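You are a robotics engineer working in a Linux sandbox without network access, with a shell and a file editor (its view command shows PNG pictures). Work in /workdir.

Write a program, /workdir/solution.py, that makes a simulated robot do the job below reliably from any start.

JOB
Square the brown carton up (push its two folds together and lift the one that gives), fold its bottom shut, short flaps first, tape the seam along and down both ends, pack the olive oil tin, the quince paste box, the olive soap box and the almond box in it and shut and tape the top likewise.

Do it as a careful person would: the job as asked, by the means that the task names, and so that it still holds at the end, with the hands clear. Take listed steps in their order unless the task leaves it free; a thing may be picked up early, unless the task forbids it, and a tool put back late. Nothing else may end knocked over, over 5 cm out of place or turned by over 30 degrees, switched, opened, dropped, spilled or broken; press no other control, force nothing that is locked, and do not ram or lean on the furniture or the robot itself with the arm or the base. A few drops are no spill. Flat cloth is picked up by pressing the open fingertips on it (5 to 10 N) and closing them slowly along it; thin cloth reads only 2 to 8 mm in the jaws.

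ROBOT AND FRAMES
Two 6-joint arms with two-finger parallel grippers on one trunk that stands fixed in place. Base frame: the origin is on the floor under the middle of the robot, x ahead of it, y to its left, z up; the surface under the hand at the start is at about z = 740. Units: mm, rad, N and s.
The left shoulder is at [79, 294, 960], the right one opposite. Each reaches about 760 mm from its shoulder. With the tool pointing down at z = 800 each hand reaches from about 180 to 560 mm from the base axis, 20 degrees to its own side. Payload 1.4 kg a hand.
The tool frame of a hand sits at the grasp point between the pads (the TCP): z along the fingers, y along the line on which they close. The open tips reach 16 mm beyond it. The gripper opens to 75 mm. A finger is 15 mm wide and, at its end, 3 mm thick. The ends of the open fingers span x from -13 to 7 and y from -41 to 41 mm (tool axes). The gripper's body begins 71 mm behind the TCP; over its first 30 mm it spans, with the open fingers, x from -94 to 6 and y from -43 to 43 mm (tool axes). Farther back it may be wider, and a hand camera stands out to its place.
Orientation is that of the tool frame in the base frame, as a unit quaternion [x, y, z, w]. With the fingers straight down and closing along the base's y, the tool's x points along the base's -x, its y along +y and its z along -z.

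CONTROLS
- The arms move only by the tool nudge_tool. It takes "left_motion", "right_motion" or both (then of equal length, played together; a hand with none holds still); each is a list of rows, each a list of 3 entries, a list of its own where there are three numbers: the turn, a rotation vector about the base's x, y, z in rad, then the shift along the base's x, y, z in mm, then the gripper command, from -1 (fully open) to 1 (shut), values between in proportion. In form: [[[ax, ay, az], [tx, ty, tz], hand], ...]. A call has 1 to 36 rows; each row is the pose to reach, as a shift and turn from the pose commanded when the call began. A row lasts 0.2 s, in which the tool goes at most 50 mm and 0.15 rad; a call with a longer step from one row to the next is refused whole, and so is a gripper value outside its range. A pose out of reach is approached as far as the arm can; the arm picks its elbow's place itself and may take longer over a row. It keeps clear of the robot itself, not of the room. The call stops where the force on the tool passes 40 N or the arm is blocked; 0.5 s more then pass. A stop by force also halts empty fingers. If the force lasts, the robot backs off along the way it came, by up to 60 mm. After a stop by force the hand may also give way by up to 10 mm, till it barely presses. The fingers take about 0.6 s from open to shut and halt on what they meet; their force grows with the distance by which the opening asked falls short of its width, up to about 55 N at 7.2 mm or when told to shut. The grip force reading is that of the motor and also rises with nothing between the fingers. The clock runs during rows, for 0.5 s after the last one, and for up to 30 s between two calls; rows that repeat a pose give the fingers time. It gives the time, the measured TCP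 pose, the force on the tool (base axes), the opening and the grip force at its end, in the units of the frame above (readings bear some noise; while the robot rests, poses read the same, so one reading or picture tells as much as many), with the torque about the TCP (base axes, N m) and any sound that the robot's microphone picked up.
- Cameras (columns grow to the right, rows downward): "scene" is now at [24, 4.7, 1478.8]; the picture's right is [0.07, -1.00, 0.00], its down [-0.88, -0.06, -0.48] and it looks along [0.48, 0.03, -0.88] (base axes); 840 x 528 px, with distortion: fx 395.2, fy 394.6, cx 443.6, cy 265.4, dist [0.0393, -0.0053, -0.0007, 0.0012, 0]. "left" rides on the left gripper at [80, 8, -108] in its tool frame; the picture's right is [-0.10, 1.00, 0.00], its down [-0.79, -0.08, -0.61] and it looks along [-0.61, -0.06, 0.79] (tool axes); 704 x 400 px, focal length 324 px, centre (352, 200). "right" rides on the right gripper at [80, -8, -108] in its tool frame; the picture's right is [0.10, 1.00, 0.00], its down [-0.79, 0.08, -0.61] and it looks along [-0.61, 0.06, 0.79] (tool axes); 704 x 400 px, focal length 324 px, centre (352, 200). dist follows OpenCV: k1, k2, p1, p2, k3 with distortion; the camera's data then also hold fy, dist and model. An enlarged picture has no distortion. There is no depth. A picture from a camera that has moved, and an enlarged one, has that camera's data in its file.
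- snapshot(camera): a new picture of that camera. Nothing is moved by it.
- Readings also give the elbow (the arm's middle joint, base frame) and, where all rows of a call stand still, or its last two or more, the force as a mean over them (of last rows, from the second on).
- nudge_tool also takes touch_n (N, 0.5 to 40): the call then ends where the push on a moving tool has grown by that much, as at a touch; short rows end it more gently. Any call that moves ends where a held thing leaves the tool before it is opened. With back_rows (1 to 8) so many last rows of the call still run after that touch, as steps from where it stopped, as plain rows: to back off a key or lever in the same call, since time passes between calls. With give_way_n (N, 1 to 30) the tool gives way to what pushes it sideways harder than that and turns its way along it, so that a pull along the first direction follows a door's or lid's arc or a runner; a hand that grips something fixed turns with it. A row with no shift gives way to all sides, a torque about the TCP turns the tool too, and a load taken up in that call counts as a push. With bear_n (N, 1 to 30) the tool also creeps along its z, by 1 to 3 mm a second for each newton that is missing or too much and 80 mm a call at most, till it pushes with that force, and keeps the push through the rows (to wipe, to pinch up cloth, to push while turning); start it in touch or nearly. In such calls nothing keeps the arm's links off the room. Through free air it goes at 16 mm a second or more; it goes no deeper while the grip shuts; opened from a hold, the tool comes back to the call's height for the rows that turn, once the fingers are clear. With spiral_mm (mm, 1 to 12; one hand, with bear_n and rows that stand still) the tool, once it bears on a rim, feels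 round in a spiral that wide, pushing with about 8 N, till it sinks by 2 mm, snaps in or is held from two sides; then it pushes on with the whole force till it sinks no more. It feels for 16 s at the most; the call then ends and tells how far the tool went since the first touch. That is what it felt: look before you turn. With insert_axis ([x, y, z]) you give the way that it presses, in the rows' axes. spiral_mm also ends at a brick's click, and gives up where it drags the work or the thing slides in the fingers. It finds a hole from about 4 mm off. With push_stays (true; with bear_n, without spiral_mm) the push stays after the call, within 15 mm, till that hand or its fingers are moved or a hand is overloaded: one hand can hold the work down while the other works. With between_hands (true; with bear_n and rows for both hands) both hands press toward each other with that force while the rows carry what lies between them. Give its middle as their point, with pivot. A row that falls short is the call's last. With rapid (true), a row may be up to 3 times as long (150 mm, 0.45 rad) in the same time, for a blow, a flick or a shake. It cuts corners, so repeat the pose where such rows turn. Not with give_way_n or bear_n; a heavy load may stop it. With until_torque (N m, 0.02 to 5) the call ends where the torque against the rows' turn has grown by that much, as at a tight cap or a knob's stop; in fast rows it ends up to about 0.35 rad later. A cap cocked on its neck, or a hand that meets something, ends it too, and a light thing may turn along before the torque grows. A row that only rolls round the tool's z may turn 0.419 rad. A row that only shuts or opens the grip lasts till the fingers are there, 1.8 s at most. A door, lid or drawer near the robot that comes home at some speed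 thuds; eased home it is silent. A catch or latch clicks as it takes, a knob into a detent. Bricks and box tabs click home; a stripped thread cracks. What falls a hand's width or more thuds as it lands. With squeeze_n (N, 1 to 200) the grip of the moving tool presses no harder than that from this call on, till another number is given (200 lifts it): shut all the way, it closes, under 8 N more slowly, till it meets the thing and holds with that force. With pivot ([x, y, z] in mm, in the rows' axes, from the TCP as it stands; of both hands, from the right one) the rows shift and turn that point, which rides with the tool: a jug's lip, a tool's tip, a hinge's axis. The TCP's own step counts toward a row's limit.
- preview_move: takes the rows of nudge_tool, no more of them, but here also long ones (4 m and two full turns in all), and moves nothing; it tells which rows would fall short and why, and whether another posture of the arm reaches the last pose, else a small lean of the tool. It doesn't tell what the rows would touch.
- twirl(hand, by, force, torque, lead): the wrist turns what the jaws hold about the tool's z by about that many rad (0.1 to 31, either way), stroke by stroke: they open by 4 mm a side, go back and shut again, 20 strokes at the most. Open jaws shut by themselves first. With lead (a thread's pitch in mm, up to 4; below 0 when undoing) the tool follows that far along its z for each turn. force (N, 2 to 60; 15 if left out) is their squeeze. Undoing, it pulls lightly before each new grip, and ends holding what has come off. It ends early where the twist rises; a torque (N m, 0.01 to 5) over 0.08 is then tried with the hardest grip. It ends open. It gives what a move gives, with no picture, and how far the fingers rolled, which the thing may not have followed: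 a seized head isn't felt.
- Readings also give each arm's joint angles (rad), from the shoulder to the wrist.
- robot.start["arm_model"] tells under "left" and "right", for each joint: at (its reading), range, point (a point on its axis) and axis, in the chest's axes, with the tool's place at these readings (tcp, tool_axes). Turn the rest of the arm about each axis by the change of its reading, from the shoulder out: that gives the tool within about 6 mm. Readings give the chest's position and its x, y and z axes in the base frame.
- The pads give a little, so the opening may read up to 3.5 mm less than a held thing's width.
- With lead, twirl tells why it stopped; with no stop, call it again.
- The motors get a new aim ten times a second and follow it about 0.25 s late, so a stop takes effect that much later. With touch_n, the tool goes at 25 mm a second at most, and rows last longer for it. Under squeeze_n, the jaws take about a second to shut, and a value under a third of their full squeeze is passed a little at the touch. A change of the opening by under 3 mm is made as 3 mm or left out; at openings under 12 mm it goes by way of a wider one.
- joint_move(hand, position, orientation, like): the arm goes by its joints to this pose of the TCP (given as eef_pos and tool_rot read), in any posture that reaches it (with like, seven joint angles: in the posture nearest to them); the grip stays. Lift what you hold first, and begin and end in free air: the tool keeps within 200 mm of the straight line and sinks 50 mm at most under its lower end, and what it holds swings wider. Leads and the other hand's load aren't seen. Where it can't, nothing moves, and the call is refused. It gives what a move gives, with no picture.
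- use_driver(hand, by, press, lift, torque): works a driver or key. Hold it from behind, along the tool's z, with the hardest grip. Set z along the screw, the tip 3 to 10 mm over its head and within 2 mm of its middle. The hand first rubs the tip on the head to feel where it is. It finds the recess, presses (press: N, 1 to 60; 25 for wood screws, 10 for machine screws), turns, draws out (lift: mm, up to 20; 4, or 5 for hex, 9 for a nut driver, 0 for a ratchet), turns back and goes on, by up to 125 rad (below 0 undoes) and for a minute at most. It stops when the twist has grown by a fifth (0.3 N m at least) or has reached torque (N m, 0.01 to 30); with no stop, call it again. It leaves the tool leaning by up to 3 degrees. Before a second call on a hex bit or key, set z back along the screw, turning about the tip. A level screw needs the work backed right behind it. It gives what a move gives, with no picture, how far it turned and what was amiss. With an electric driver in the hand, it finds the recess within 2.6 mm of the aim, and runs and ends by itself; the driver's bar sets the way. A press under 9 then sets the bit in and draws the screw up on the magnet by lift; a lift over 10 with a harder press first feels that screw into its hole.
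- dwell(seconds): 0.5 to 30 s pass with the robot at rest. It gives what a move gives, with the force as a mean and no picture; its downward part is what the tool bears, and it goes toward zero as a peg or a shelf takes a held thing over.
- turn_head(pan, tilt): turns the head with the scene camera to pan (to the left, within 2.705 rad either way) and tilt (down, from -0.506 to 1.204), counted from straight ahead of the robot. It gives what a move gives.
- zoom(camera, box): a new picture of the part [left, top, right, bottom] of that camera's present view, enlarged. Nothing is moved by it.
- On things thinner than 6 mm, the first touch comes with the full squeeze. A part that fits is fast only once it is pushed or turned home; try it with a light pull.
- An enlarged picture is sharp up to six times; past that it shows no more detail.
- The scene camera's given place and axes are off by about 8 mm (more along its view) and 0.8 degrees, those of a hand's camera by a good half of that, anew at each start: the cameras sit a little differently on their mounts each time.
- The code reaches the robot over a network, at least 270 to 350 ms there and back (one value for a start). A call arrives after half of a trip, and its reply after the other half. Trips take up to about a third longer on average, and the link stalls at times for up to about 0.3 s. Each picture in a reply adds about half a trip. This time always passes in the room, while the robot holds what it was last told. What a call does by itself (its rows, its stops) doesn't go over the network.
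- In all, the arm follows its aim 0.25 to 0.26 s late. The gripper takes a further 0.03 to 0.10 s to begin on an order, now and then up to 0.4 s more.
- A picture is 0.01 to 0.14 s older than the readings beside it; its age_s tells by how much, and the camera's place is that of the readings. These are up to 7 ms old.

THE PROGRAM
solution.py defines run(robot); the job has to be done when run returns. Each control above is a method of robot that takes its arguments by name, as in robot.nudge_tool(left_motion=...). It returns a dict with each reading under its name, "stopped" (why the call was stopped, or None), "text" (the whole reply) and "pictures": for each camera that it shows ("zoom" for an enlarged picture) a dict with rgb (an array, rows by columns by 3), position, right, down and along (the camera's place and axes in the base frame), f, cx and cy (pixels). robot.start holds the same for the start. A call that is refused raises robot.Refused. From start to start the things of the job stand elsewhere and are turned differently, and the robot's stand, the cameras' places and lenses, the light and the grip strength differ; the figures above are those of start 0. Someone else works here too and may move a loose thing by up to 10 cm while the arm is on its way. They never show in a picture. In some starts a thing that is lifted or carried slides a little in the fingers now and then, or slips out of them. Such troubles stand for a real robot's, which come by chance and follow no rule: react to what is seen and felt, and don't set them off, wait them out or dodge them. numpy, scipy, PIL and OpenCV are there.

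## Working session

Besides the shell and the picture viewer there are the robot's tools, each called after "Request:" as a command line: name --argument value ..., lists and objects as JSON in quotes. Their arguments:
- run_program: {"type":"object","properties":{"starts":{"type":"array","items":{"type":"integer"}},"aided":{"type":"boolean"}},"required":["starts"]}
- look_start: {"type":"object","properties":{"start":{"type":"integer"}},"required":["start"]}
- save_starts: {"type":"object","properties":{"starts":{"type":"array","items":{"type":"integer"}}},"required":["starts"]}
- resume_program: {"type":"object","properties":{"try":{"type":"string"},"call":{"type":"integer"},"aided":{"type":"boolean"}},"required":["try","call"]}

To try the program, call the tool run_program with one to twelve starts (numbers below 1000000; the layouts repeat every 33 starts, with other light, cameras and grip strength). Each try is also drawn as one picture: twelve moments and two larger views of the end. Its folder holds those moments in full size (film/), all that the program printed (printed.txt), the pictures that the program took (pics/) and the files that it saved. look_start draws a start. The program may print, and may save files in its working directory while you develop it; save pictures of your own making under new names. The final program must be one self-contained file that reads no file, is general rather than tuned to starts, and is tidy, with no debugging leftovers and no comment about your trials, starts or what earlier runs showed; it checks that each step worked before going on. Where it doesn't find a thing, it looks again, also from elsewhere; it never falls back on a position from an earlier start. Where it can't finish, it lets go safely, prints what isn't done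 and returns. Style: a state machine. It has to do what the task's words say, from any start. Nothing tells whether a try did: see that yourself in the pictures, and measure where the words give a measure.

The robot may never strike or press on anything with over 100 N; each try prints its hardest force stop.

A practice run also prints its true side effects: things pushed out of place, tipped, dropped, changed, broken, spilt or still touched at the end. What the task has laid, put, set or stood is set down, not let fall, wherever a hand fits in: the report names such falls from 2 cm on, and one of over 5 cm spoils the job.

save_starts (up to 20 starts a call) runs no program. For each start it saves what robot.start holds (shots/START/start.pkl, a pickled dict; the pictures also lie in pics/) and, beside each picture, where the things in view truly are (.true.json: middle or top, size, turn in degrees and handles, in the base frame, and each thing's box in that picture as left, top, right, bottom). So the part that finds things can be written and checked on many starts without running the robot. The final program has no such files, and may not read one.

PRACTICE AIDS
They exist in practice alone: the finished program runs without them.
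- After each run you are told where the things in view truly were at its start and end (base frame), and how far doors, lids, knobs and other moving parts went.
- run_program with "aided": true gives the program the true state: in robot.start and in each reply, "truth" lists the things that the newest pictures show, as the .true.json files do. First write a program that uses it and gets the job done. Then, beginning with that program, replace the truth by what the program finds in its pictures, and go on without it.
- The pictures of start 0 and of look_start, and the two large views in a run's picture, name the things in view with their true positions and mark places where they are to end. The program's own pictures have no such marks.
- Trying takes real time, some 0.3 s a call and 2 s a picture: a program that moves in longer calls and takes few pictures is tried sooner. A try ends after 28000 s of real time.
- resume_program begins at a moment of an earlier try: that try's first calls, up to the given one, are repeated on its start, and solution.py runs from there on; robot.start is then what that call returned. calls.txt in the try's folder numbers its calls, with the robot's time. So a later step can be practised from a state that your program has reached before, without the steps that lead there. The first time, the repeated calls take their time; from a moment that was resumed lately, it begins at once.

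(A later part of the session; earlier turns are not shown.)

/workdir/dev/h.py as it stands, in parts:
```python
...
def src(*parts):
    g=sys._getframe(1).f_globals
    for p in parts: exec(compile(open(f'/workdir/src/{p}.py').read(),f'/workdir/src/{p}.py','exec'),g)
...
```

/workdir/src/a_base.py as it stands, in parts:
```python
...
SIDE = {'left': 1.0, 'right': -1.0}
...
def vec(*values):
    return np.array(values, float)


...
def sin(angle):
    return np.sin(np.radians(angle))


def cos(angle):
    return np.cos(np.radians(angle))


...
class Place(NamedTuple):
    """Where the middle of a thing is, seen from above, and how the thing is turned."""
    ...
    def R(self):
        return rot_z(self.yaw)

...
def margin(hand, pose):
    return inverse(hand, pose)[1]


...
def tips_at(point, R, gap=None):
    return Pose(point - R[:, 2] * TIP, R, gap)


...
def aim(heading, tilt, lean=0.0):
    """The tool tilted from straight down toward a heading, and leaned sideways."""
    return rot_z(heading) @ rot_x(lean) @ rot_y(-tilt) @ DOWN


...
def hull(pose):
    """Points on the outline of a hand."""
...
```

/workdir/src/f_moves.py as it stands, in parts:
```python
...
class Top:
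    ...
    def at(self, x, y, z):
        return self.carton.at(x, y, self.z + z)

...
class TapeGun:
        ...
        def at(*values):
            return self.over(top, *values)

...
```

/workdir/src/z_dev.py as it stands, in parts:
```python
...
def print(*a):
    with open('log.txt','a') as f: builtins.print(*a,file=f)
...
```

```bash
cd /workdir; cat src/c_find.py src/d_eyes.py
```

```text
def chroma(rgb):
    rgb = rgb.astype(np.float32) + 10
    return np.log(rgb[..., [0, 2]] / rgb[..., 1:2])


def rise(value, low, high):
    return np.clip((value - low) / (high - low), 0, 1)


def disc(size):
    return cv2.getStructuringElement(cv2.MORPH_ELLIPSE, (int(size) | 1,) * 2)


WHITE_FROM_TABLE = vec(0.28, 0.06)
BENCH = Grid(1000, 150, 700, -900, 4)


def white_point(picture):
    """The chroma of white in this light, taken from the green table."""
    top = picture.sample(Grid(750, 350, 300, -500, 4).level(TABLE))
    colours = chroma(top[(top.max(-1) < 230) & (top.max(-1) > 40)])
    return np.median(colours[colours[:, 0] < -0.1], 0) + WHITE_FROM_TABLE


class View(Picture):
    """A picture that tells for each pixel, from 0 to 1, how well it fits the colours of the job."""

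    def __init__(self, data, mount, white):
        super().__init__(data, mount)
        smooth = cv2.GaussianBlur(self.rgb, (0, 0), 0.8)
        red, blue = np.moveaxis(chroma(smooth) - white.astype(np.float32), -1, 0)
        self.hue, self.strength = np.degrees(np.arctan2(blue, red)) % 360, np.hypot(red, blue)
        self.value = smooth.max(-1).astype(np.float32)
        self.burnt = rise(smooth.min(-1).astype(np.float32), 225, 245)
        self.table = self.tinted(165, 214, 0.09) * (1 - rise(self.strength, 0.5, 0.6))
        self.warm = self.tinted(268, 350, 0.13)
        self.pale = (1 - rise(self.strength, 0.1, 0.16)) * rise(self.value, 110, 140) * (1 - self.table)

    def tinted(self, low, high, strength):
        return (rise(self.hue, low - 5, low + 5) * rise(self.hue, high + 5, high - 5)
                * rise(self.strength, strength * 0.8, strength * 1.2) * rise(self.value, 15, 30))

    def mm(self, point):
        """Pixels to a millimetre at a point."""
        return self.focal[0] / ((point - self.eye) @ self.axes[:, 2])

    def cover(self, solids):
        """The window of the picture round some convex solids, and which of its pixels they cover."""
        outlines = [cv2.convexHull(np.round(self.project(points) * 8).astype(np.int32)) for points in solids]
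        corners = np.concatenate(outlines)[:, 0] // 8
        size = np.array(self.rgb.shape[1::-1])
        low = np.clip(corners.min(0), 0, size - 1)
        high = np.clip(corners.max(0) + 2, low + 1, size)
        mask = np.zeros((high - low)[::-1], np.uint8)
        for outline in outlines:
            cv2.fillConvexPoly(mask, outline - (low * 8).astype(np.int32), 1, shift=3)
        return np.s_[low[1]:high[1], low[0]:high[0]], mask

    def mask(self, solids, grow=0):
        full = np.zeros(self.rgb.shape[:2], np.uint8)
        if len(solids):
            window, mask = self.cover(solids)
            full[window] = mask
        return cv2.dilate(full, disc(2 * grow + 1)).astype(np.float32)

    def total(self, weights, solids):
        window, mask = self.cover(solids)
        return cv2.mean(weights[window], mask)[0] * cv2.countNonZero(mask)

    def share(self, weights, solids):
        window, mask = self.cover(solids)
        return cv2.mean(weights[window], mask)[0]

    def around(self, weights, solids, width):
        """The mean weight in a band of some millimetres round the solids."""
        pixels = self.mm(solids[0][0])
        band = self.mask(solids, (width + 3) * pixels) - self.mask(solids, 3 * pixels)
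        return float(np.sum(band * weights) / max(band.sum(), 1))


def climb(score, start, steps, rounds):
    """A local maximum of score, by steps along each parameter that are halved from round to round."""
    best, steps = np.array(start, float), np.array(steps, float)
    top = score(best)
    for _ in range(rounds):
        for _ in range(12):
            before = top
            for step in np.diag(steps)[steps > 0]:
                for trial in (best + step, best - step):
                    value = score(trial)
                    if value > top:
                        best, top = trial, value
                        break
            if top == before:
                break
        steps /= 2
    return top, best


def best_of(score, starts, steps, keep=4, rounds=5):
    """The best maximum that is reached from the most promising starts."""
    starts = sorted(starts, key=lambda start: -score(np.array(start, float)))[:keep]
    rough = max((climb(score, start, steps, 2) for start in starts), key=lambda result: result[0])
    return climb(score, rough[1], np.array(steps) / 2, rounds - 1)[1]


def peaks(view, weights, z, size, count):
    """The places, at a height, round which most weight lies within a size."""
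    dense = cv2.GaussianBlur(view.sample(BENCH.level(z), weights), (0, 0), size / BENCH.step / 3)
    found = []
    for _ in range(count):
        _, top, _, pixel = cv2.minMaxLoc(dense)
        if top > 0.05:
            found.append(BENCH.point(pixel))
            cv2.circle(dense, pixel, int(size / BENCH.step), 0, -1)
    return found


def block(low, high):
    return np.array([(x, y, z) for x in (low[0], high[0]) for y in (low[1], high[1]) for z in (low[2], high[2])], float)


def placed(place, solids):
    return [points @ place.R.T + vec(place.x, place.y, 0) for points in solids]


# ---------------------------------------------------------------------------------------------- table

def find_table(view):
    """The table's near left corner."""
    green = (view.sample(BENCH.level(TABLE), view.table) > 0.5).astype(np.uint8)
    green = cv2.morphologyEx(cv2.morphologyEx(green, cv2.MORPH_CLOSE, disc(3)), cv2.MORPH_OPEN, disc(9))
    labels, _ = ndimage.label(green)
    sizes = np.bincount(labels.ravel())[1:] * BENCH.step ** 2
    top = np.isin(labels, np.flatnonzero(sizes > 200 ** 2) + 1)
    if not top.any():
        raise Trouble('the table is not in sight')
    near = np.percentile(np.where(top, BENCH.xy[..., 0], np.inf).min(0)[top.any(0)], 45)
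    left = np.median(np.where(top, BENCH.xy[..., 1], -np.inf).max(1)[top.any(1) & (BENCH.xy[:, 0, 0] > near)])
    return vec(near, left)


def card_patch(left, right, low, high):
    """A part of the leaning card, counted from the middle of its foot."""
    return np.array([(0.83 * up, y, TABLE + up) for y in (left, right) for up in (low, high)])


CARD = card_patch(230, -230, -9, 243)
DRAWINGS = [card_patch(y + 37, y - 37, *row) for y in (-155, -51, 51, 155) for row in ((26, 66), (133, 177))]


def find_card(view, hidden):
    """The corners of the card with the drawings that stands behind the work, if there is one."""
    drawn = view.warm * (1 - hidden) - 0.6
    paper = 0.2 * view.pale - view.table - hidden

    def score(values):
        place = Place(*values)
        return 3 * view.total(drawn, placed(place, DRAWINGS)) + view.total(paper, placed(place, [CARD]))

    starts = [(x, y, 0) for x in range(600, 900, 30) for y in range(-450, 100, 35)]
    place = Place(*best_of(score, starts, (16, 16, 5), keep=8))
    return placed(place, [CARD]) if view.share(drawn, placed(place, DRAWINGS)) > 0 else []


# ---------------------------------------------------------------------------------------------- goods

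class Good(NamedTuple):
    name: str
    length: float
    width: float
    height: float

    def solid(self, floor=TABLE):
        return block((-self.length / 2, -self.width / 2, floor), (self.length / 2, self.width / 2, floor + self.height))


TIN = Good('olive oil tin', 114, 55, 38)
QUINCE = Good('quince paste box', 90, 56, 32)
SOAP = Good('olive soap box', 80, 52, 30)
ALMOND = Good('almond box', 88, 54, 38)
GOODS = (TIN, QUINCE, SOAP, ALMOND)


def good_colour(view, good):
    if good.name == ALMOND.name:
        return view.tinted(100, 160, 0.15)
    if good.name == TIN.name:
        return view.tinted(214, 270, 0.17)
    if good.name == QUINCE.name:
        return view.tinted(275, 355, 0.38)
    bright = np.maximum(view.pale, view.burnt)
    glare = cv2.morphologyEx(bright, cv2.MORPH_OPEN, disc(80 * view.mm(vec(500, 0, TABLE))))
    cream = view.tinted(245, 350, 0.08) * (1 - rise(view.strength, 0.36, 0.46))
    return np.maximum(bright * (1 - cv2.dilate(glare, disc(9))), cream)


def find_good(view, good, hidden, seeds=None):
    """Where a good lies on the table. Pixels in `hidden` belong to other things."""
    own = good_colour(view, good) * (1 - hidden)
    weights = own - view.table * (1 - own) * (1 - hidden)

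    def solids(values):
        return placed(Place(*values), [good.solid()])

    def fit(seed):
        values = best_of(lambda v: view.total(weights, solids(v)),
                         [(*seed, yaw) for yaw in range(0, 180, 15)], (10, 10, 12), keep=3)
        grade = view.share(weights, solids(values)) - view.around(own, solids(values), 12)
        return grade, Place(*values)

    if seeds is None:
        seeds = peaks(view, own, TABLE + good.height / 2, good.length, 4)
    return max(map(fit, seeds), default=(0, None), key=lambda result: result[0])


# ---------------------------------------------------------------------------------------------- tape gun

def drum(x, y, radius, half):
    return np.array([(x + radius * cos(a), y + radius * sin(a), z) for a in range(0, 360, 20) for z in (-half, half)])


# The gun's axes: the origin in the middle of its roller, x along the handle, y toward the roll's side.
ROLL, HUB, ROLLER = drum(106, 62, 54, 25), drum(106, 62, 37, 25), drum(0, 0, 13, 28)
HANDLE = block((166, 26, -16), (291, 50, 16))
BAND = block((0, -4, -24), (1, 4, 24))
GUN_HEIGHT = 769.0


def lying_gun(place):
    """The roller's place and the axes of a gun that lies on its side."""
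    return vec(place.x, place.y, GUN_HEIGHT), place.R @ rot_x(180)


def gun_solids(place):
    roller, G = lying_gun(place)
    return [roller + points @ G.T for points in (ROLL, HANDLE, ROLLER)]


def find_gun(view, hidden):
    """The gun on the table: the place of its roller, turned along its handle."""
    orange = view.tinted(275, 355, 0.25) * (1 - hidden)
    green = view.tinted(185, 240, 0.34) * (1 - hidden)
    dark = rise(view.value, 90, 60) * (1 - view.table)
    plain = view.table * (1 - green)
    parts = ((orange - plain, ROLL), (2 * (green - orange), HUB[::2]), (green - plain, HANDLE), (dark - plain, ROLLER))

    def origin(values):
        return Place(*values).shifted(-106, 62)

    def solids(values, points):
        roller, G = lying_gun(origin(values))
        return [roller + points @ G.T]

    def fit(seed):
        values = best_of(lambda v: sum(view.total(weights, solids(v, points)) for weights, points in parts),
                         [(*seed, yaw) for yaw in range(0, 360, 10)], (10, 10, 8), keep=3)
        return min(view.share(parts[0][0], solids(values, ROLL)) * 1.5, view.share(parts[2][0], solids(values, HANDLE))), origin(values)

    return max(map(fit, peaks(view, orange, GUN_HEIGHT, 110, 3)), default=(0, None), key=lambda result: result[0])


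# ---------------------------------------------------------------------------------------------- carton

# The carton's axes: y along its length. Its flaps are listed as near, far, left and right, and their angles
# count from upright (0) to shut (90).
HALF_LONG, HALF_WIDE, FLAP = 113.5, 78.0, 75.0
INWARD = (X, -X, -Y, Y)
FLAT = block((-126, -187, TABLE + 5), (126, 187, TABLE + 7))
SLITS = [block((x, 35, TABLE + 9), (x + 70, 39, TABLE + 9)) for x in (-123, 53)]
ON_SIDE = [block((-125, -HALF_LONG, TABLE), (53, HALF_LONG, TABLE + 2 * HALF_WIDE))]


def sleeve(opening):
    """The lying carton, opened up to an angle (90 is square)."""
    bottom = block((-125, -HALF_LONG, TABLE), (125, HALF_LONG, TABLE))[::2]
    return [np.concatenate([bottom, bottom + 2 * HALF_WIDE * (Z * sin(opening) - Y * cos(opening))])]


def flap(index, top, angle):
    """The corners of a flap: the two on its hinge, then the two on its free edge."""
    inward = INWARD[index]
    depth, half = (HALF_WIDE - 1, HALF_LONG - 3) if index < 2 else (HALF_LONG - 1, HALF_WIDE - 4)
    hinge, along = Z * top - inward * depth, np.cross(Z, inward) * half
    edge = hinge + (Z * cos(angle) + inward * sin(angle)) * FLAP
    return np.array([hinge - along, hinge + along, edge + along, edge - along])


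def standing(top, angles):
    return [block((-HALF_WIDE, -HALF_LONG, TABLE), (HALF_WIDE, HALF_LONG, top)),
            *(flap(index, top, angle) for index, angle in enumerate(angles))]


def fit_carton(view, hidden, shape, starts, steps=()):
    """Fits the outline of shape(*values) to the picture. Gives a grade, the place and the values."""
    own = view.warm * (1 - hidden)
    weights = own - view.table * (1 - hidden) - view.pale * (1 - view.burnt)

    def solids(values):
        return placed(Place(*values[:3]), shape(*values[3:]))

    values = best_of(lambda v: view.total(weights, solids(v)), starts, (12, 12, 6, *steps), rounds=6)
    spoilt = view.share(view.table, solids(values)) + view.around(own, solids(values), 15)
    seen = view.share(np.maximum(view.warm, view.burnt), solids(values))
    return seen - 2 * spoilt, Place(*values[:3]), values[3:]


def find_flat(view, hidden):
    """The flat carton: its middle, turned so that y points to the fold of the upper short wall."""
    brown = view.warm * (1 - hidden) * (1 - rise(view.strength, 0.42, 0.55))
    starts = [(*seed, yaw) for seed in peaks(view, brown, TABLE, 300, 3) for yaw in range(0, 180, 10)]
    if not starts:
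        return 0, None
    grade, place, _ = fit_carton(view, hidden, lambda: [FLAT], starts)
    place = min((place, place.shifted(0, 0, 180)), key=lambda p: view.share(view.value, placed(p, SLITS)))
    return grade, place._replace(yaw=wrap(place.yaw))


# ---------------------------------------------------------------------------------------------- cameras

GRAIN = Grid(950, 180, 500, -700, 2)
HEAD_TILT = 0.96


def matches(first, second):
    """The pixels at which two pictures show the same specks of the table."""
    level = GRAIN.level(TABLE)
    tops = [picture.sample(level).astype(np.float32) for picture in (first, second)]
    logs = [np.log(top.mean(2) + 8) for top in tops]
    a, b = (np.clip(128 + 300 * (cv2.GaussianBlur(g, (0, 0), 1) - cv2.GaussianBlur(g, (0, 0), 6)), 0, 255)
            .astype(np.uint8) for g in logs)
    red, green, blue = np.moveaxis(tops[0], -1, 0)
    table = ((green > red * 1.12) & (blue > red * 1.05) & (green > blue * 0.95)).astype(np.float32)
    usable = cv2.blur(table, (17, 17)) > 0.8
    for picture in (first, second):
        usable &= picture.inside(picture.project(level), 15)
    specks = cv2.goodFeaturesToTrack(a, 400, 0.02, 6, mask=usable.astype(np.uint8), blockSize=7)
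    if specks is None:
        raise Trouble('the table is not in sight')
    there, found, _ = cv2.calcOpticalFlowPyrLK(a, b, specks, None, winSize=(17, 17), maxLevel=2)
    back, again, _ = cv2.calcOpticalFlowPyrLK(b, a, there, None, winSize=(17, 17), maxLevel=2)
    good = (found & again).ravel().astype(bool) & (np.linalg.norm((back - specks)[:, 0], axis=1) < 0.3)
    return [picture.project(np.c_[GRAIN.point(pixels[good, 0]), np.full(good.sum(), TABLE)])
            for picture, pixels in ((first, specks), (second, there))]


def find_mount(first, others):
    """How the scene camera sits on the head, from pictures of the table with the head turned."""
    pairs = [matches(first, other) for other in others]

    def misfit(mount):
        base = Picture(first.data, mount)
        errors = [(Picture(other.data, mount).project(base.on_level(here, TABLE)) - there).ravel()
                  for other, (here, there) in zip(others, pairs) if len(here)]
        return np.concatenate(errors + [0.3 * mount / vec(8, 8, 12, 1, 1, 1)])

    rough = least_squares(misfit, np.zeros(6), loss='soft_l1', f_scale=0.3).x
    return least_squares(misfit, rough, loss='cauchy', f_scale=0.3).x


class Eyes:
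    """Takes pictures with the scene camera and with the cameras on the hands."""

    def __init__(self, robot):
        self.robot = robot
        self.mount = np.zeros(6)
        self.white = self.head = self.whole = self.box = self.last = None

    def picture(self, pan, tilt=HEAD_TILT):
        if self.head != (pan, tilt):
            self.robot.turn_head(pan=pan, tilt=tilt)
            self.head = pan, tilt
        self.whole = Picture(self.robot.snapshot(camera='scene')['pictures']['scene'], self.mount)
        return self.whole

    def calibrate(self):
        self.mount = np.zeros(6)
        *others, first = (self.picture(*head) for head in ((0.5, 1.07), (-0.5, 1.07), (0.0, 0.75), (0.0, 1.07)))
        self.mount = find_mount(first, others)
        self.white = white_point(first)

    def view(self, pan=0.0):
        self.box, self.last = None, View(self.picture(pan).data, self.mount, self.white)
        return self.last

    def close_up(self, points, border=40):
        """An enlarged view that shows the points and some millimetres round them."""
        points = np.concatenate([points + shift for shift in block([-border] * 3, [border] * 3)])
        for pan in (0.0, np.radians(bearing(points.mean(0)))):
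            if self.head != (pan, HEAD_TILT):
                self.picture(pan)
            pixels = self.whole.project(points)
            if self.whole.inside(pixels).all():
                break
        frame = vec(*self.whole.rgb.shape[1::-1])
        size = frame * np.clip(np.max(np.ptp(pixels, axis=0) / frame), 0.2, 1)
        low = np.clip((pixels.min(0) + pixels.max(0) - size) / 2, 0, frame - size)
        self.box = [int(value) for value in (*low, *(low + size))]
        return self.again()

    def again(self):
        """The last view, taken anew."""
        if not self.box:
            return self.view(self.head[0])
        self.last = View(self.robot.zoom(camera='scene', box=self.box)['pictures']['zoom'], self.mount, self.white)
        return self.last
```

```bash
cd /workdir; cat src/e_plan.py; cat dev/h.py; cat dev/ed.py; ./dv "" 101 249
```

```text
# ---------------------------------------------------------------------------------------------- making room

PACKING = Place(432, 5, 0)


class Patch(NamedTuple):
    """A rectangle on the table, or an array of them."""
    x: np.ndarray
    y: np.ndarray
    yaw: np.ndarray
    half_x: np.ndarray
    half_y: np.ndarray

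    def extent(self, heading):
        return self.half_x * abs(cos(heading - self.yaw)) + self.half_y * abs(sin(heading - self.yaw))

    def gap(self, other):
        headings = (self.yaw, self.yaw + 90, other.yaw, other.yaw + 90)
        return np.max(np.broadcast_arrays(*(abs((other.x - self.x) * cos(h) + (other.y - self.y) * sin(h))
                                            - self.extent(h) - other.extent(h) for h in headings)), 0)

    def clear_of(self, others, room):
        return np.all([self.gap(other) > room for other in others], 0)


def good_patch(good, place):
    return Patch(*place, good.length / 2 + 2, good.width / 2)


def flat_patch(place):
    return Patch(*place, 126, 187)


def left_reach(place):
    return np.hypot(place.x - SHOULDER['left'][0], place.y - SHOULDER['left'][1])


class Shift(NamedTuple):
    """One good is to be carried or, where the fingers can't take it, dragged to a place."""
    good: Good
    goal: Place
    carried: bool


class Parking:
    """Plans how the goods get out of the way of the work, to where the left hand can take them for packing.

    Its tests take a place or an array of places, and some millimetres to spare.
    """

    def __init__(self, corner, work, carton, tall):
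        self.corner, self.carton, self.tall = corner, carton, tall
        self.work_area = [Patch(500, -320, 0, 500, 500), Patch(work.x - 5, work.y, 0, 105, 295)] if work else []
        self.rng = np.random.default_rng(0)
        self.shifts, self.expected = [], {}

    def parked(self, good, place, spare=0):
        return good_patch(good, place).clear_of(self.work_area, spare)

    def graspable(self, good, place, others, spare=0):
        reach = left_reach(place)
        return ((reach > 230 + spare) & (reach < 510 - spare) & Patch(*place, 36, 48).clear_of(others, spare)
                & Patch(*place, 105, 70).clear_of(self.tall, spare))

    def packable(self, good, place, others, spare=0):
        carton = Patch(*PACKING, HALF_WIDE, HALF_LONG + 5)
        return self.graspable(good, place, others, spare) & Patch(*place, 105, 70).clear_of([carton], spare)

    def rim(self, good, place):
        """How far the middle half of a good is from the table's edges."""
        patch = good_patch(good, place)
        return np.minimum(place.x - self.corner[0] - patch.extent(0) / 2, self.corner[1] - place.y - patch.extent(90) / 2)

    def draggable(self, good, start, goal, others):
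        way = np.degrees(np.arctan2(goal.y - start.y, goal.x - start.x))
        patch = good_patch(good, start)
        length = np.hypot(goal.x - start.x, goal.y - start.y) + patch.extent(way)
        lane = Patch(start.x + cos(way) * length / 2, start.y + sin(way) * length / 2, way, length / 2,
                     np.maximum(patch.extent(way + 90), good_patch(good, goal).extent(way + 90)))
        return lane.clear_of(others + [self.carton], 2) & (left_reach(goal) > 260) & (left_reach(goal) < 680)

    @staticmethod
    def others(good, places):
        return [good_patch(other, place) for other, place in places.items() if other != good]

    def some_shift(self, good, places, count=400):
        """A shift of a good to a place that is picked by chance among the useful ones."""
        start, others = places[good], self.others(good, places)
        carried = bool(self.graspable(good, start, others)) and self.rng.random() < 0.85
        x, y = self.rng.uniform(self.corner[0], 700, count), self.rng.uniform(-50, self.corner[1], count)
        swing = np.degrees(np.arctan2(y - SHOULDER['left'][1], x - SHOULDER['left'][0])) - outward('left', start.xy)
        goals = Place(x, y, self.rng.choice([90, 90, 90, 0, 45, 135], count) if carried else start.yaw + swing)
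        spare = 6 if carried else 14
        graspable = self.graspable(good, goals, others, spare)
        rim = self.rim(good, goals)
        possible = ((rim > 18) & good_patch(good, goals).clear_of(others + [self.carton], 6 + spare)
                    & (graspable if carried else self.draggable(good, start, goals, others)))
        worth = (2 * self.parked(good, goals, spare) + 0.8 * graspable + 0.4 * self.packable(good, goals, others, spare)
                 + self.rng.uniform(0, 0.5) * rise(rim, 20, 70) + self.rng.normal(0, 0.002, 2) @ np.array(goals[:2]))
        if not possible.any():
            return None
        best = np.argmax(np.where(possible, worth, -np.inf))
        return Shift(good, Place(*(float(values[best]) for values in goals)), carried)

    def unready(self, places, spare=0):
        """The goods that are in the way, or the next one to be packed if it can't be taken."""
        first = next(good for good in GOODS if good in places)
        return ([good for good, place in places.items() if not self.parked(good, place, spare)]
                or [first][:not self.packable(first, places[first], self.others(first, places), spare)])

    def later_shifts(self, places):
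        places, count = dict(places), 0
        for good in [good for good in GOODS if good in places]:
            count += not self.packable(good, places[good], self.others(good, places), 3)
            del places[good]
        return count

    def plan(self, places, tries=150):
        """The shortest series of shifts that was found."""
        best, lowest = None, np.inf
        for attempt in range(8 * tries):
            now, shifts, cost = dict(places), [], 0.0
            while (unready := self.unready(now, 5)) and cost + len(unready) < min(lowest, 14):
                choice = unready if self.rng.random() < 0.85 else list(now)
                shift = self.some_shift(choice[self.rng.integers(len(choice))], now)
                if shift:
                    cost += ((1 if shift.carried else 1.2) + norm(shift.goal.xy - now[shift.good].xy) / 2000
                             + 0.5 * rise(self.rim(shift.good, shift.goal), 60, 20))
                    now[shift.good] = shift.goal
                    shifts.append(shift)
                elif self.rng.random() < 0.2:
                    break
            if not unready and (cost := cost + 1.2 * self.later_shifts(now)) < lowest:
                best, lowest = shifts, cost
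            if best is not None and attempt >= tries:
                return best
        raise Trouble('there is no room to put the goods aside')

    def next_shift(self, places):
        """What to do next, or None if all is ready. A plan is kept as long as the goods lie as it expects."""
        if not self.unready(places):
            return None
        if not (self.shifts and all(place.near(self.expected[good], 10, 12) for good, place in places.items())):
            self.shifts, self.expected = self.plan(places), dict(places)
        shift = self.shifts.pop(0)
        self.expected[shift.good] = shift.goal
        return shift


def flat_route(start, goal, far, right):
    """Places that lead the flat carton toward a goal, with its edges kept short of `far` and left of `right`."""
    goal = goal._replace(yaw=start.yaw + np.clip(goal.yaw - start.yaw, -48, 48))
    route = [start.toward(goal, share) for share in np.linspace(0.15, 1, 7)]
    return [Place(min(place.x, far - flat_patch(place).extent(0)), max(place.y, right + flat_patch(place).extent(90)),
                  place.yaw) for place in route]
import sys,json,glob,os,re,time,importlib
sys.path.insert(0,'/workdir')
import numpy as np, cv2
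from PIL import Image
np.set_printoptions(suppress=True,precision=1,linewidth=170)
def src(*parts):
    g=sys._getframe(1).f_globals
    for p in parts: exec(compile(open(f'/workdir/src/{p}.py').read(),f'/workdir/src/{p}.py','exec'),g)
def load(path):
    p=json.load(open(path.replace('.png','.json'))); p['rgb']=np.array(Image.open(path).convert('RGB')); return p
def save(ims,cols=3,name='/workdir/m.png',w=None):
    if w: ims=[cv2.resize(i,(w,int(i.shape[0]*w/i.shape[1])),interpolation=cv2.INTER_AREA) for i in ims]
    ims=[np.dstack([i]*3) if i.ndim==2 else i for i in ims]
    H=max(i.shape[0] for i in ims);W=max(i.shape[1] for i in ims)
    M=np.zeros((H*((len(ims)+cols-1)//cols),W*cols,3),np.uint8)
    for k,i in enumerate(ims): M[k//cols*H:k//cols*H+i.shape[0],k%cols*W:k%cols*W+i.shape[1]]=i
    Image.fromarray(M).save(name)
def label(im,t,at=(3,12)):
    im=np.ascontiguousarray(im); cv2.putText(im,str(t),at,0,0.42,(0,0,0),3); cv2.putText(im,str(t),at,0,0.42,(255,255,0),1); return im
def layout(i):
    o={}
    for f in sorted(glob.glob(f'/workdir/shots/{i%33}/pics/*.true.json')):
        for x in json.load(open(f))['things']: o[x['name']]=x
    return o
def shots(run):
    out=[]
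    for d in sorted(glob.glob(f'/workdir/runs/{run}*')):
        if not os.path.exists(d+'/shots.jsonl'): continue
        S=[json.loads(l) for l in open(d+'/shots.jsonl')]; F=sorted(glob.glob(d+'/pics/*.png'),key=lambda f:int(os.path.basename(f).split('_')[0]))[-len(S):]
        for s,f in zip(S,F): s['file']=f; s['run']=os.path.basename(d); out.append(s)
    return out
def sub(f,*pairs):
    p=f'/workdir/src/{f}.py'; s=open(p).read()
    for a,b in zip(pairs[::2],pairs[1::2]):
        if isinstance(a,tuple):
            i=s.index(a[0]); j=s.index(a[1],i) if a[1] else len(s); s=s[:i]+b+s[j:]
        else:
            assert a in s,(f,a); s=s.replace(a,b)
    open(p,'w').write(s)
```

```bash
cd /workdir; sed -i 's/^PACKING = Place(432, 5, 0)/PACKING = Place(424, 12, 0)/' src/e_plan.py; ./dv "" 101 249; ls runs | tail -5; cat dev/t_plan.py
```

```text
100_start24
101_start24
102_start24
103_start24
104_start24
from t_find import *
src('e_plan')
import pickle
def scene(i):
    D=load(sorted(glob.glob(f'/workdir/shots/{i}/pics/*_scene.png'))[0]); v=View(D,np.zeros(6),white_point(Picture(D))); tb=find_table(v)
    L=layout(i); t=L.get('brown carton')
    if t: fl=Place(*t['centre'][:2],t['yaw']).shifted(75,0,90)
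    else: fl=find_flat(v,1-v.mask([block((tb[0]-20,tb[1]-1400,740),(tb[0]+600,tb[1]+20,790))]))[1]
    return tb,tuple(fl),{g.name:(*L[g.name]['centre'][:2],L[g.name]['yaw']) for g in GOODS if g.name in L}
if not os.path.exists('scenes.pkl'): pickle.dump([scene(i) for i in range(33)],open('scenes.pkl','wb'))
rng=np.random.default_rng(1); ims=[]
for i,(tb,fl,G) in enumerate(pickle.load(open('scenes.pkl','rb'))):
    fl=Place(*fl); P={g:Place(*G[g.name]) for g in GOODS if g.name in G}; work=Place(472,np.clip(tb[1]-440,-105,-60),0); t0=time.time(); o=''
    im=np.full((150,190,3),255,np.uint8); px=lambda x,y:(int((560-y)/5),int((900-x)/5))
    def dr(p,c,t=1): cv2.polylines(im,[np.array([px(*Place(*p[:3]).at(a*p.half_x,b*p.half_y,0)[:2]) for a,b in((1,1),(1,-1),(-1,-1),(-1,1))])],True,c,t)
    dr(flat_patch(fl),(150,100,0)); dr(Patch(tb[0]+300,tb[1]-700,0,300,700),(0,150,0)); [dr(good_patch(g,p),(170,170,170)) for g,p in P.items()]
    try:
      for stage,pk in enumerate([Parking(tb,work,flat_patch(fl),[]),Parking(tb,None,Patch(*PACKING,78,118),[Patch(*PACKING,78,118)])]):
        while P and len(o)<40:
            pl=pk.next_shift(P)
            if not pl:
                if stage==0: [dr(good_patch(g,p),(255,0,0) if g==TIN else (0,0,255)) for g,p in P.items()]; o+=' |'; break
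                del P[next(g for g in GOODS if g in P)]; o+='.'; continue
            s=pl; o+=' '+('c' if s.carried else 'd')+s.good.name.split()[-2][0]; cv2.line(im,px(*P[s.good][:2]),px(*s.goal[:2]),(0,200,200) if s.carried else (200,0,200))
            P[s.good]=Place(*(np.array(s.goal)+rng.normal(0,1,3)*((3,3,3) if s.carried else (7,7,10))))
    except Trouble as e: o+=' FAIL'
    print(f'{i}:{o.replace(" ","")}',end=' '); ims.append(label(im,i))
save(ims,7)
```

Request:
resume_program --try "runs/101_start24" --call 249 --aided true

```text
start 24: the program ran to its end; ended at 916 s after 102 calls; force stops 0; side effects: none; picture: runs/105_start24/film.png
truly, at the start (base frame, mm): brown carton middle [476.0, -173.0, 742.0], turned -91.0 degrees; olive oil tin middle [433.0, 90.0, 759.0], turned -55.0 degrees; brown carton inside top [431.0, -172.0, 818.0], turned -91.0 degrees; quince paste box middle [453.0, 250.0, 756.0], turned -12.0 degrees; olive soap box middle [578.0, 66.0, 755.0], turned 79.0 degrees; almond box middle [581.0, 227.0, 759.0], turned -165.0 degrees; brown carton left bottom flap middle [391.0, -136.0, 748.0], turned to 0.0 degrees (shut 90.0, open 0.0); brown carton front bottom flap middle [387.0, -171.0, 742.0], turned to 0.0 degrees (shut 90.0, open 0.0); brown carton left wall middle [476.0, -137.0, 748.0], turned to 2.0 degrees (shut 90.0, open 0.0); brown carton back bottom flap middle [385.0, -321.0, 751.0], turned to 0.0 degrees (shut 90.0, open 0.0); brown carton back wall middle [474.0, -322.0, 751.0], turned to 178.0 degrees (shut 90.0, open 0.0); brown carton left top flap middle [561.0, -138.0, 748.0], turned to 0.0 degrees (shut 90.0, open 0.0); brown carton front top flap middle [565.0, -174.0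, 742.0], turned to 0.0 degrees (shut 90.0, open 0.0); brown carton back top flap middle [563.0, -323.0, 751.0], turned to 0.0 degrees (shut 90.0, open 0.0); green tape gun middle [520.0, -512.0, 769.0], turned 15.0 degrees
truly, at the end (base frame, mm): brown carton middle [486.0, -14.0, 792.0], turned -43.0 degrees; olive oil tin middle [424.0, -126.0, 766.0], turned -43.0 degrees; quince paste box middle [478.0, -57.0, 762.0], turned -43.0 degrees; olive soap box middle [445.0, -93.0, 794.0], turned 137.0 degrees; almond box middle [487.0, -54.0, 797.0], turned 137.0 degrees; green tape gun middle [514.0, -504.0, 769.0], turned 26.0 degrees; spindle block middle [450.0, 838.0, 755.0], turned -90.0 degrees
truly, parts that move: brown carton left bottom flap turns from 90 (shut) to 0 (open) degrees: 0 at the start, 0 to 90.9 on the way, 90.6 at the end; brown carton front bottom flap turns from 90 (shut) to 0 (open) degrees: 0 at the start, 0 to 90.3 on the way, 90 at the end; brown carton left wall turns from 90 (shut) to 0 (open) degrees: 2 at the start, 2 to 87.5 on the way, 87.5 at the end; brown carton back bottom flap turns from 90 (shut) to 0 (open) degrees: 0 at the start, 0 to 90.2 on the way, 90 at the end; brown carton back wall turns from 90 (shut) to 0 (open) degrees: 178 at the start, 92.5 to 178 on the way, 92.5 at the end; brown carton left top flap turns from 90 (shut) to 0 (open) degrees: 0 at the start, 0 to 161 on the way, 93.8 at the end; brown carton front top flap turns from 90 (shut) to 0 (open) degrees: 0 at the start, -6.1 to 82.2 on the way, 47.7 at the end; brown carton back top flap turns from 90 (shut) to 0 (open) degrees: 0 at the start, 0 to 90.3 on the way, 48.3 at the end
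```

```bash
cd /workdir; ./lg 105
```

```text
== 105_start24
[249 t0] survey
[249 t0] pack
    carton [452.   8.  -6.] err [ 2.5 -6.   1.9] g0.90  t90 ltf=0 
[259 t663] pack
    carton [430.  14.  -5.] err [ 2.  -5.4  1.1] g0.90  t90 ltf=0 
[276 t707] pack
    carton [430.  14.  -5.] err [ 2.4 -5.4  1.1] g0.90  t90 ltf=0 
[293 t750] pack
    carton [429.  16.  -6.] err [ 2.9 -6.3  1.3] g0.79  t90 ltf=0 
[295 t756] fold_short
    carton [429.  16.  -6.] err [ 3.3 -6.3  1.3] g0.79  t90 ltf=0 
[306 t784] fold_short
    carton [421. -94.  12.] err [ 0.3 -2.6  1.4] g0.79  t90 rtf=1 rw=87 
[317 t811] fold_short
    carton [468. -77.   4.] err [-1.7 -3.   2.2] g0.80  t90 rtf=1 
[323 t834] fold_long
    carton [468. -77.   4.] err [-1.  -3.8  2.2] g0.87  t90  
[337 t881] tape
    carton [469. -79.   4.] err [ 0.3 -3.3  0. ] g0.90  t90  
   >> 345 stopped in row 10 (left hand): the arm was blocked; the commanded pose is now the measured one
tape: stopped in row 10 (left hand): the arm was blocked; the commanded pose is now the measured one
          ^^^^^^^^^^^^^^^^^^^^^^^^^^^^
ValueError: troubles
```

View /workdir/runs/105_start24/film.png

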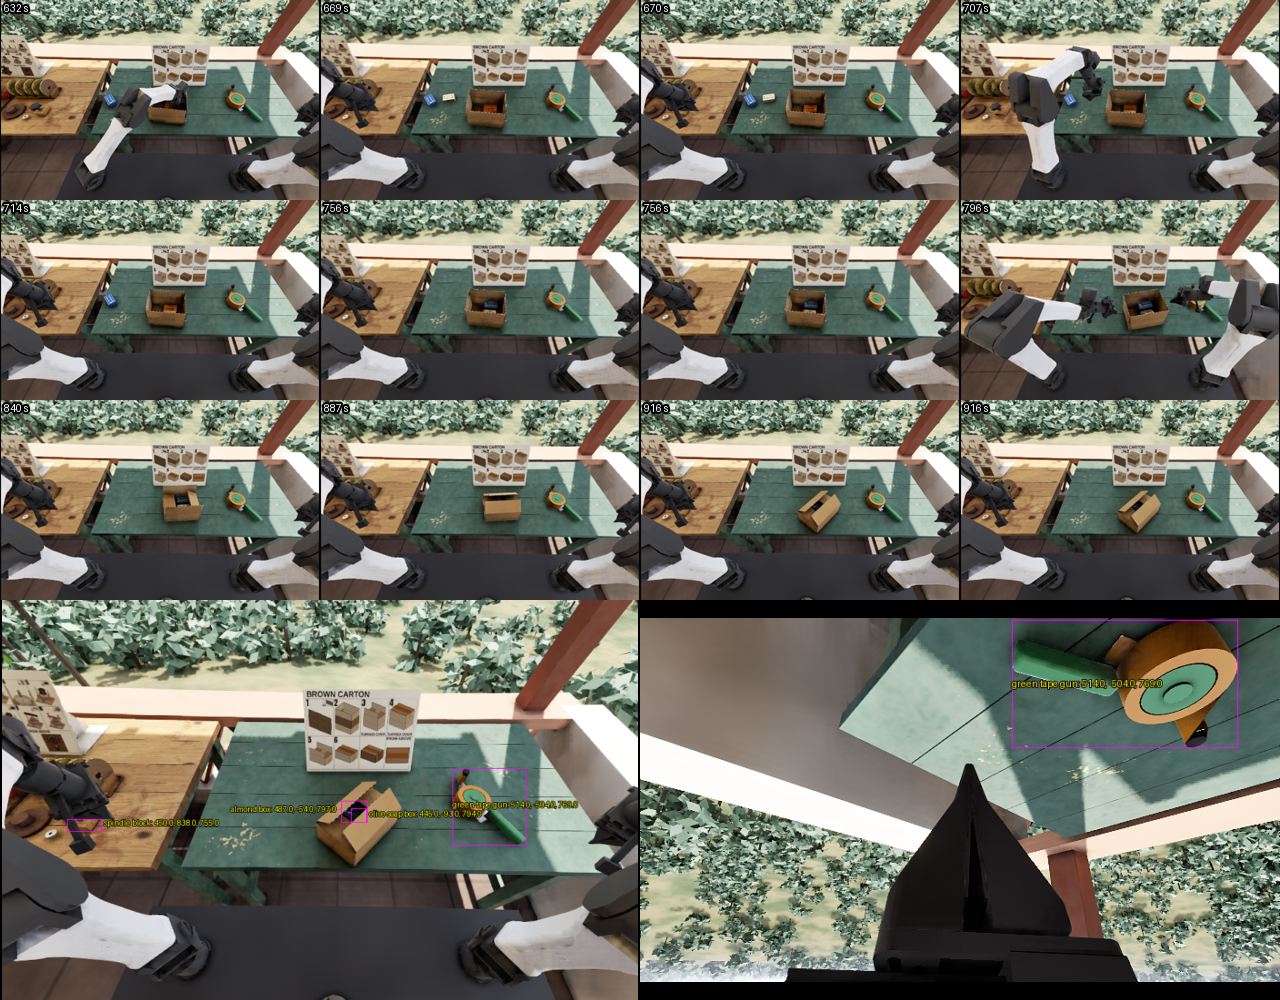

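```bash
cd /workdir; cat dev/trace.py; echo; grep -n "" runs/105_start24/calls.txt | tail -16 | cut -c1-200
```

```text
_mv=Arms.move
def _move(s,paths,*a,**k):
    _mv(s,paths,*a,**k)
    if TRACE[0]<=s.robot.n<TRACE[1]:
        s.robot.snapshot(camera='scene'); T=s.robot.truth; c=true_carton(T)
        print('  ',s.robot.n,*[f'{h[0]}{s.pose(h).tips.round()} lag{s.lag(h).round()} F{s.force(h).round()}' for h in paths],c and vec(*c).round())
    elif s.robot.n>=TRACE[1]: raise ValueError
Arms.move=_move

336:336 877.9 s nudge_tool
337:337 880.7 s nudge_tool
338:338 886.5 s nudge_tool
339:339 886.9 s zoom
340:340 893.2 s nudge_tool
341:341 893.5 s zoom
342:342 895.7 s nudge_tool
343:343 898.6 s nudge_tool
344:344 900.8 s nudge_tool
345:345 904.1 s nudge_tool
346:346 905.9 s nudge_tool
347:347 907.7 s nudge_tool
348:348 913.5 s nudge_tool
349:349 914.5 s joint_move
350:350 915.6 s joint_move
351:351 915.9 s snapshot
```

```bash
cd /workdir; ./dv "" 105 337; cat dev/trace.py >> solution.py; echo "TRACE=(340,362)" >> solution.py
```

```text
(no output)
```

Request:
resume_program --try "runs/105_start24" --call 337 --aided true

```text
start 24: the program ran to its end; ended at 919 s after 21 calls; force stops 0; side effects: none; picture: runs/106_start24/film.png
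truly, at the start (base frame, mm): brown carton middle [476.0, -173.0, 742.0], turned -91.0 degrees; olive oil tin middle [433.0, 90.0, 759.0], turned -55.0 degrees; brown carton inside top [431.0, -172.0, 818.0], turned -91.0 degrees; quince paste box middle [453.0, 250.0, 756.0], turned -12.0 degrees; olive soap box middle [578.0, 66.0, 755.0], turned 79.0 degrees; almond box middle [581.0, 227.0, 759.0], turned -165.0 degrees; brown carton left bottom flap middle [391.0, -136.0, 748.0], turned to 0.0 degrees (shut 90.0, open 0.0); brown carton front bottom flap middle [387.0, -171.0, 742.0], turned to 0.0 degrees (shut 90.0, open 0.0); brown carton left wall middle [476.0, -137.0, 748.0], turned to 2.0 degrees (shut 90.0, open 0.0); brown carton back bottom flap middle [385.0, -321.0, 751.0], turned to 0.0 degrees (shut 90.0, open 0.0); brown carton back wall middle [474.0, -322.0, 751.0], turned to 178.0 degrees (shut 90.0, open 0.0); brown carton left top flap middle [561.0, -138.0, 748.0], turned to 0.0 degrees (shut 90.0, open 0.0); brown carton front top flap middle [565.0, -174.0, 742.0], turned to 0.0 degrees (shut 90.0, open 0.0); brown carton back top flap middle [563.0, -323.0, 751.0], turned to 0.0 degrees (shut 90.0, open 0.0); green tape gun middle [520.0, -512.0, 769.0], turned 15.0 degrees
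truly, at the end (base frame, mm): brown carton middle [479.0, -22.0, 792.0], turned -42.0 degrees; olive oil tin middle [418.0, -135.0, 766.0], turned -42.0 degrees; quince paste box middle [471.0, -65.0, 762.0], turned -42.0 degrees; olive soap box middle [438.0, -101.0, 794.0], turned 138.0 degrees; almond box middle [480.0, -62.0, 797.0], turned 138.0 degrees; green tape gun middle [514.0, -504.0, 769.0], turned 26.0 degrees; spindle block middle [450.0, 838.0, 755.0], turned -90.0 degrees
truly, parts that move: brown carton left bottom flap turns from 90 (shut) to 0 (open) degrees: 0 at the start, 0 to 90.9 on the way, 90.6 at the end; brown carton front bottom flap turns from 90 (shut) to 0 (open) degrees: 0 at the start, 0 to 90.3 on the way, 90 at the end; brown carton left wall turns from 90 (shut) to 0 (open) degrees: 2 at the start, 2 to 87.5 on the way, 87.5 at the end; brown carton back bottom flap turns from 90 (shut) to 0 (open) degrees: 0 at the start, 0 to 90.2 on the way, 90 at the end; brown carton back wall turns from 90 (shut) to 0 (open) degrees: 178 at the start, 92.5 to 178 on the way, 92.5 at the end; brown carton left top flap turns from 90 (shut) to 0 (open) degrees: 0 at the start, 0 to 161 on the way, 93.8 at the end; brown carton front top flap turns from 90 (shut) to 0 (open) degrees: 0 at the start, -6.1 to 82.2 on the way, 47.7 at the end; brown carton back top flap turns from 90 (shut) to 0 (open) degrees: 0 at the start, 0 to 90.3 on the way, 48.3 at the end
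```

```bash
cd /workdir; ./lg 106; ./zs 106 4 1.3 300 180 600 400 340-362
```

```text
== 106_start24
[337 t0] survey
[337 t0] tape
    carton [469. -79.   4.] err [ 0.3 -3.3  0. ] g0.90  t90  
   341 l[462.  79. 868.] lag[-3. -2. -5.] F[0. 1. 2.] r[ 482. -244.  876.] lag[-2.  3. -4.] F[0. 0. 1.] [469. -79.   4.]
   344 l[461.  45. 802.] lag[-0. -1. -3.] F[-2.  1.  1.] r[ 480. -208.  806.] lag[-4. -0. -6.] F[ 0. -1.  0.] [469. -79.   4.]
   346 l[456.  23. 805.] lag[ -9. -47.  35.] F[-3. 14.  1.] r[ 473. -193.  802.] lag[-40.  55.   9.] F[ -0. -14.   0.] [469. -79.   4.]
   348 l[463.  29. 829.] lag[-19. -52.  43.] F[ 2. 13. -2.] r[ 478. -186.  789.] lag[-34.  61.  22.] F[ -1. -16.   2.] [474. -75.   3.]
   >> 349 stopped in row 10 (left hand): the arm was blocked; the commanded pose is now the measured one
tape: stopped in row 10 (left hand): the arm was blocked; the commanded pose is now the measured one
   351 l[329. -25. 800.] lag[ 2.  1. -1.] F[-1.  1.  0.] r[ 548. -147.  788.] lag[-5.  5. -1.] F[ 3. -1. -0.] [437. -79.  52.]
   353 l[336.  -3. 867.] lag[-11.   4.  -7.] F[ 0. -1. -2.] r[ 527. -164.  839.] lag[11. -3.  9.] F[ 1. -0. -2.] [428. -79.  48.]
   355 l[ 329.  513. 1000.] lag[-11.   4.  -5.] F[ 1.  0. -1.] r[ 270. -554.  999.] lag[ 7. -4. -3.] F[ 1. -0.  2.] [428. -79.  48.]
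          ^^^^^^^^^^^^^^^^^^^^^^^^^^^^
ValueError: troubles
```

View /workdir/m.png

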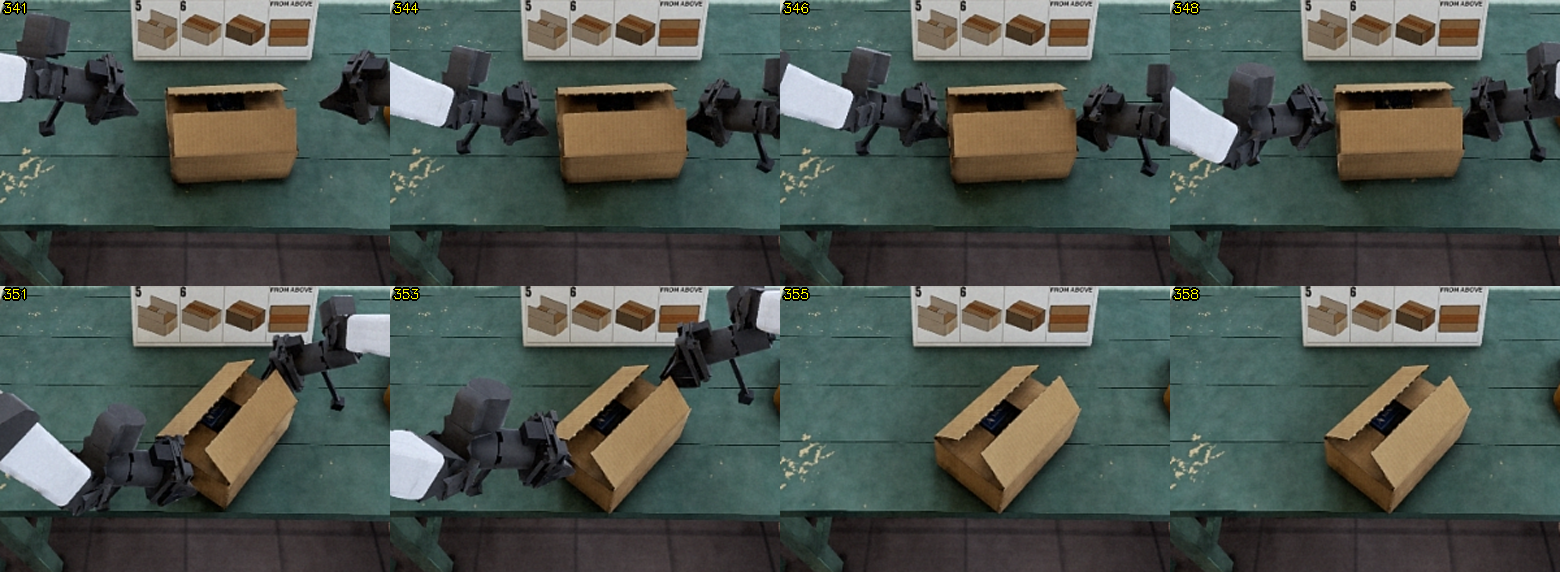

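```bash
cd /workdir/dev; cat > t_cage.py <<'E'
from h import *
src('a_base','b_pic','c_find')
def pose(hand,c,ang,tilt,gap=46,z=795,off=0,up=0):
    s=SIDE[hand]; R=c.R@aim((-90 if s>0 else 90)-ang,tilt)
    d=vec(sin(ang),cos(ang),0)*off
    p=c.at(*(s*(vec(78-gap/2*cos(ang),113.5-gap/2*sin(ang),0)+d)+Z*(z+up)))
    return tips_at(p,R,gap)
for c in [Place(424,12,0),Place(440,-10,-8),Place(474,-80,4),Place(484,-90,-4),Place(465,-76,28),Place(452,-72,52),Place(440,-72,60)]:
    print(vec(*c))
    for hand in SIDE:
        print('  ',hand,*[f'{a}/{t}:{margin(hand,pose(hand,c,a,t)):.0f},{margin(hand,pose(hand,c,a,t,off=35,up=80)):.0f}' for a in (20,30,40) for t in (50,60,70)], 'minx',hull(pose(hand,c,30,60))[:,0].min().round())
E
python3 t_cage.py
```

```text
[424.  12.   0.]
   left 20/50:12,-3 20/60:3,-16 20/70:-11,-6 30/50:-1,-12 30/60:-22,-28 30/70:-23,-45 40/50:-10,-43 40/60:-33,-62 40/70:-56,-79 minx 456.0
   right 20/50:33,37 20/60:27,29 20/70:22,22 30/50:28,30 30/60:21,21 30/70:13,13 40/50:25,26 40/60:17,16 40/70:3,7 minx 244.0
[440. -10.  -8.]
   left 20/50:-6,-34 20/60:-23,-49 20/70:-45,-65 30/50:-36,-66 30/60:-57,-84 30/70:-80,-102 40/50:-63,-96 40/60:-87,-116 40/70:-110,-134 minx 487.0
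   right 20/50:29,32 20/60:22,23 20/70:17,15 30/50:25,26 30/60:17,17 30/70:6,8 40/50:23,23 40/60:15,13 40/70:-2,4 minx 228.0
[474. -80.   4.]
   left 20/50:22,-6 20/60:21,-8 20/70:13,-17 30/50:-21,-46 30/60:-33,-57 30/70:-51,-72 40/50:-56,-84 40/60:-74,-99 40/70:-96,-116 minx 499.0
   right 20/50:41,39 20/60:30,29 20/70:20,18 30/50:42,43 30/60:36,33 30/70:27,22 40/50:35,38 40/60:29,31 40/70:24,23 minx 312.0
[484. -90.  -4.]
   left 20/50:-40,-63 20/60:-49,-71 20/70:-65,-85 30/50:-75,-101 30/60:-91,-115 30/70:-112,-132 40/50:-106,-135 40/60:-127,-153 40/70:-150,-171 minx 524.0
   right 20/50:43,42 20/60:34,31 20/70:24,21 30/50:36,40 30/60:30,32 30/70:25,25 40/50:30,32 40/60:23,24 40/70:17,15 minx 287.0
[465. -76.  28.]
   left 20/50:46,44 20/60:37,34 20/70:28,25 30/50:41,40 30/60:31,29 30/70:21,19 40/50:39,26 40/60:28,26 40/70:18,18 minx 417.0
   right 20/50:14,8 20/60:5,-3 20/70:-10,-17 30/50:30,22 30/60:24,14 30/70:13,1 40/50:39,38 40/60:29,28 40/70:19,18 minx 405.0
[452. -72.  52.]
   left 20/50:41,40 20/60:33,31 20/70:19,22 30/50:46,47 30/60:39,38 30/70:28,30 40/50:50,48 40/60:42,39 40/70:34,30 minx 306.0
   right 20/50:-5,-38 20/60:-27,-57 20/70:-50,-74 30/50:-2,-6 30/60:-15,-22 30/70:-17,-39 40/50:12,-1 40/60:2,-13 40/70:-12,-33 minx 468.0
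[440. -72.  60.]
   left 20/50:35,34 20/60:27,23 20/70:10,14 30/50:38,37 30/60:30,28 30/70:16,19 40/50:43,43 40/60:35,34 40/70:26,26 minx 259.0
   right 20/50:-25,-60 20/60:-50,-81 20/70:-73,-99 30/50:-16,-31 30/60:-20,-49 30/70:-43,-66 40/50:2,-20 40/60:-8,-13 40/70:-8,-29 minx 474.0
```

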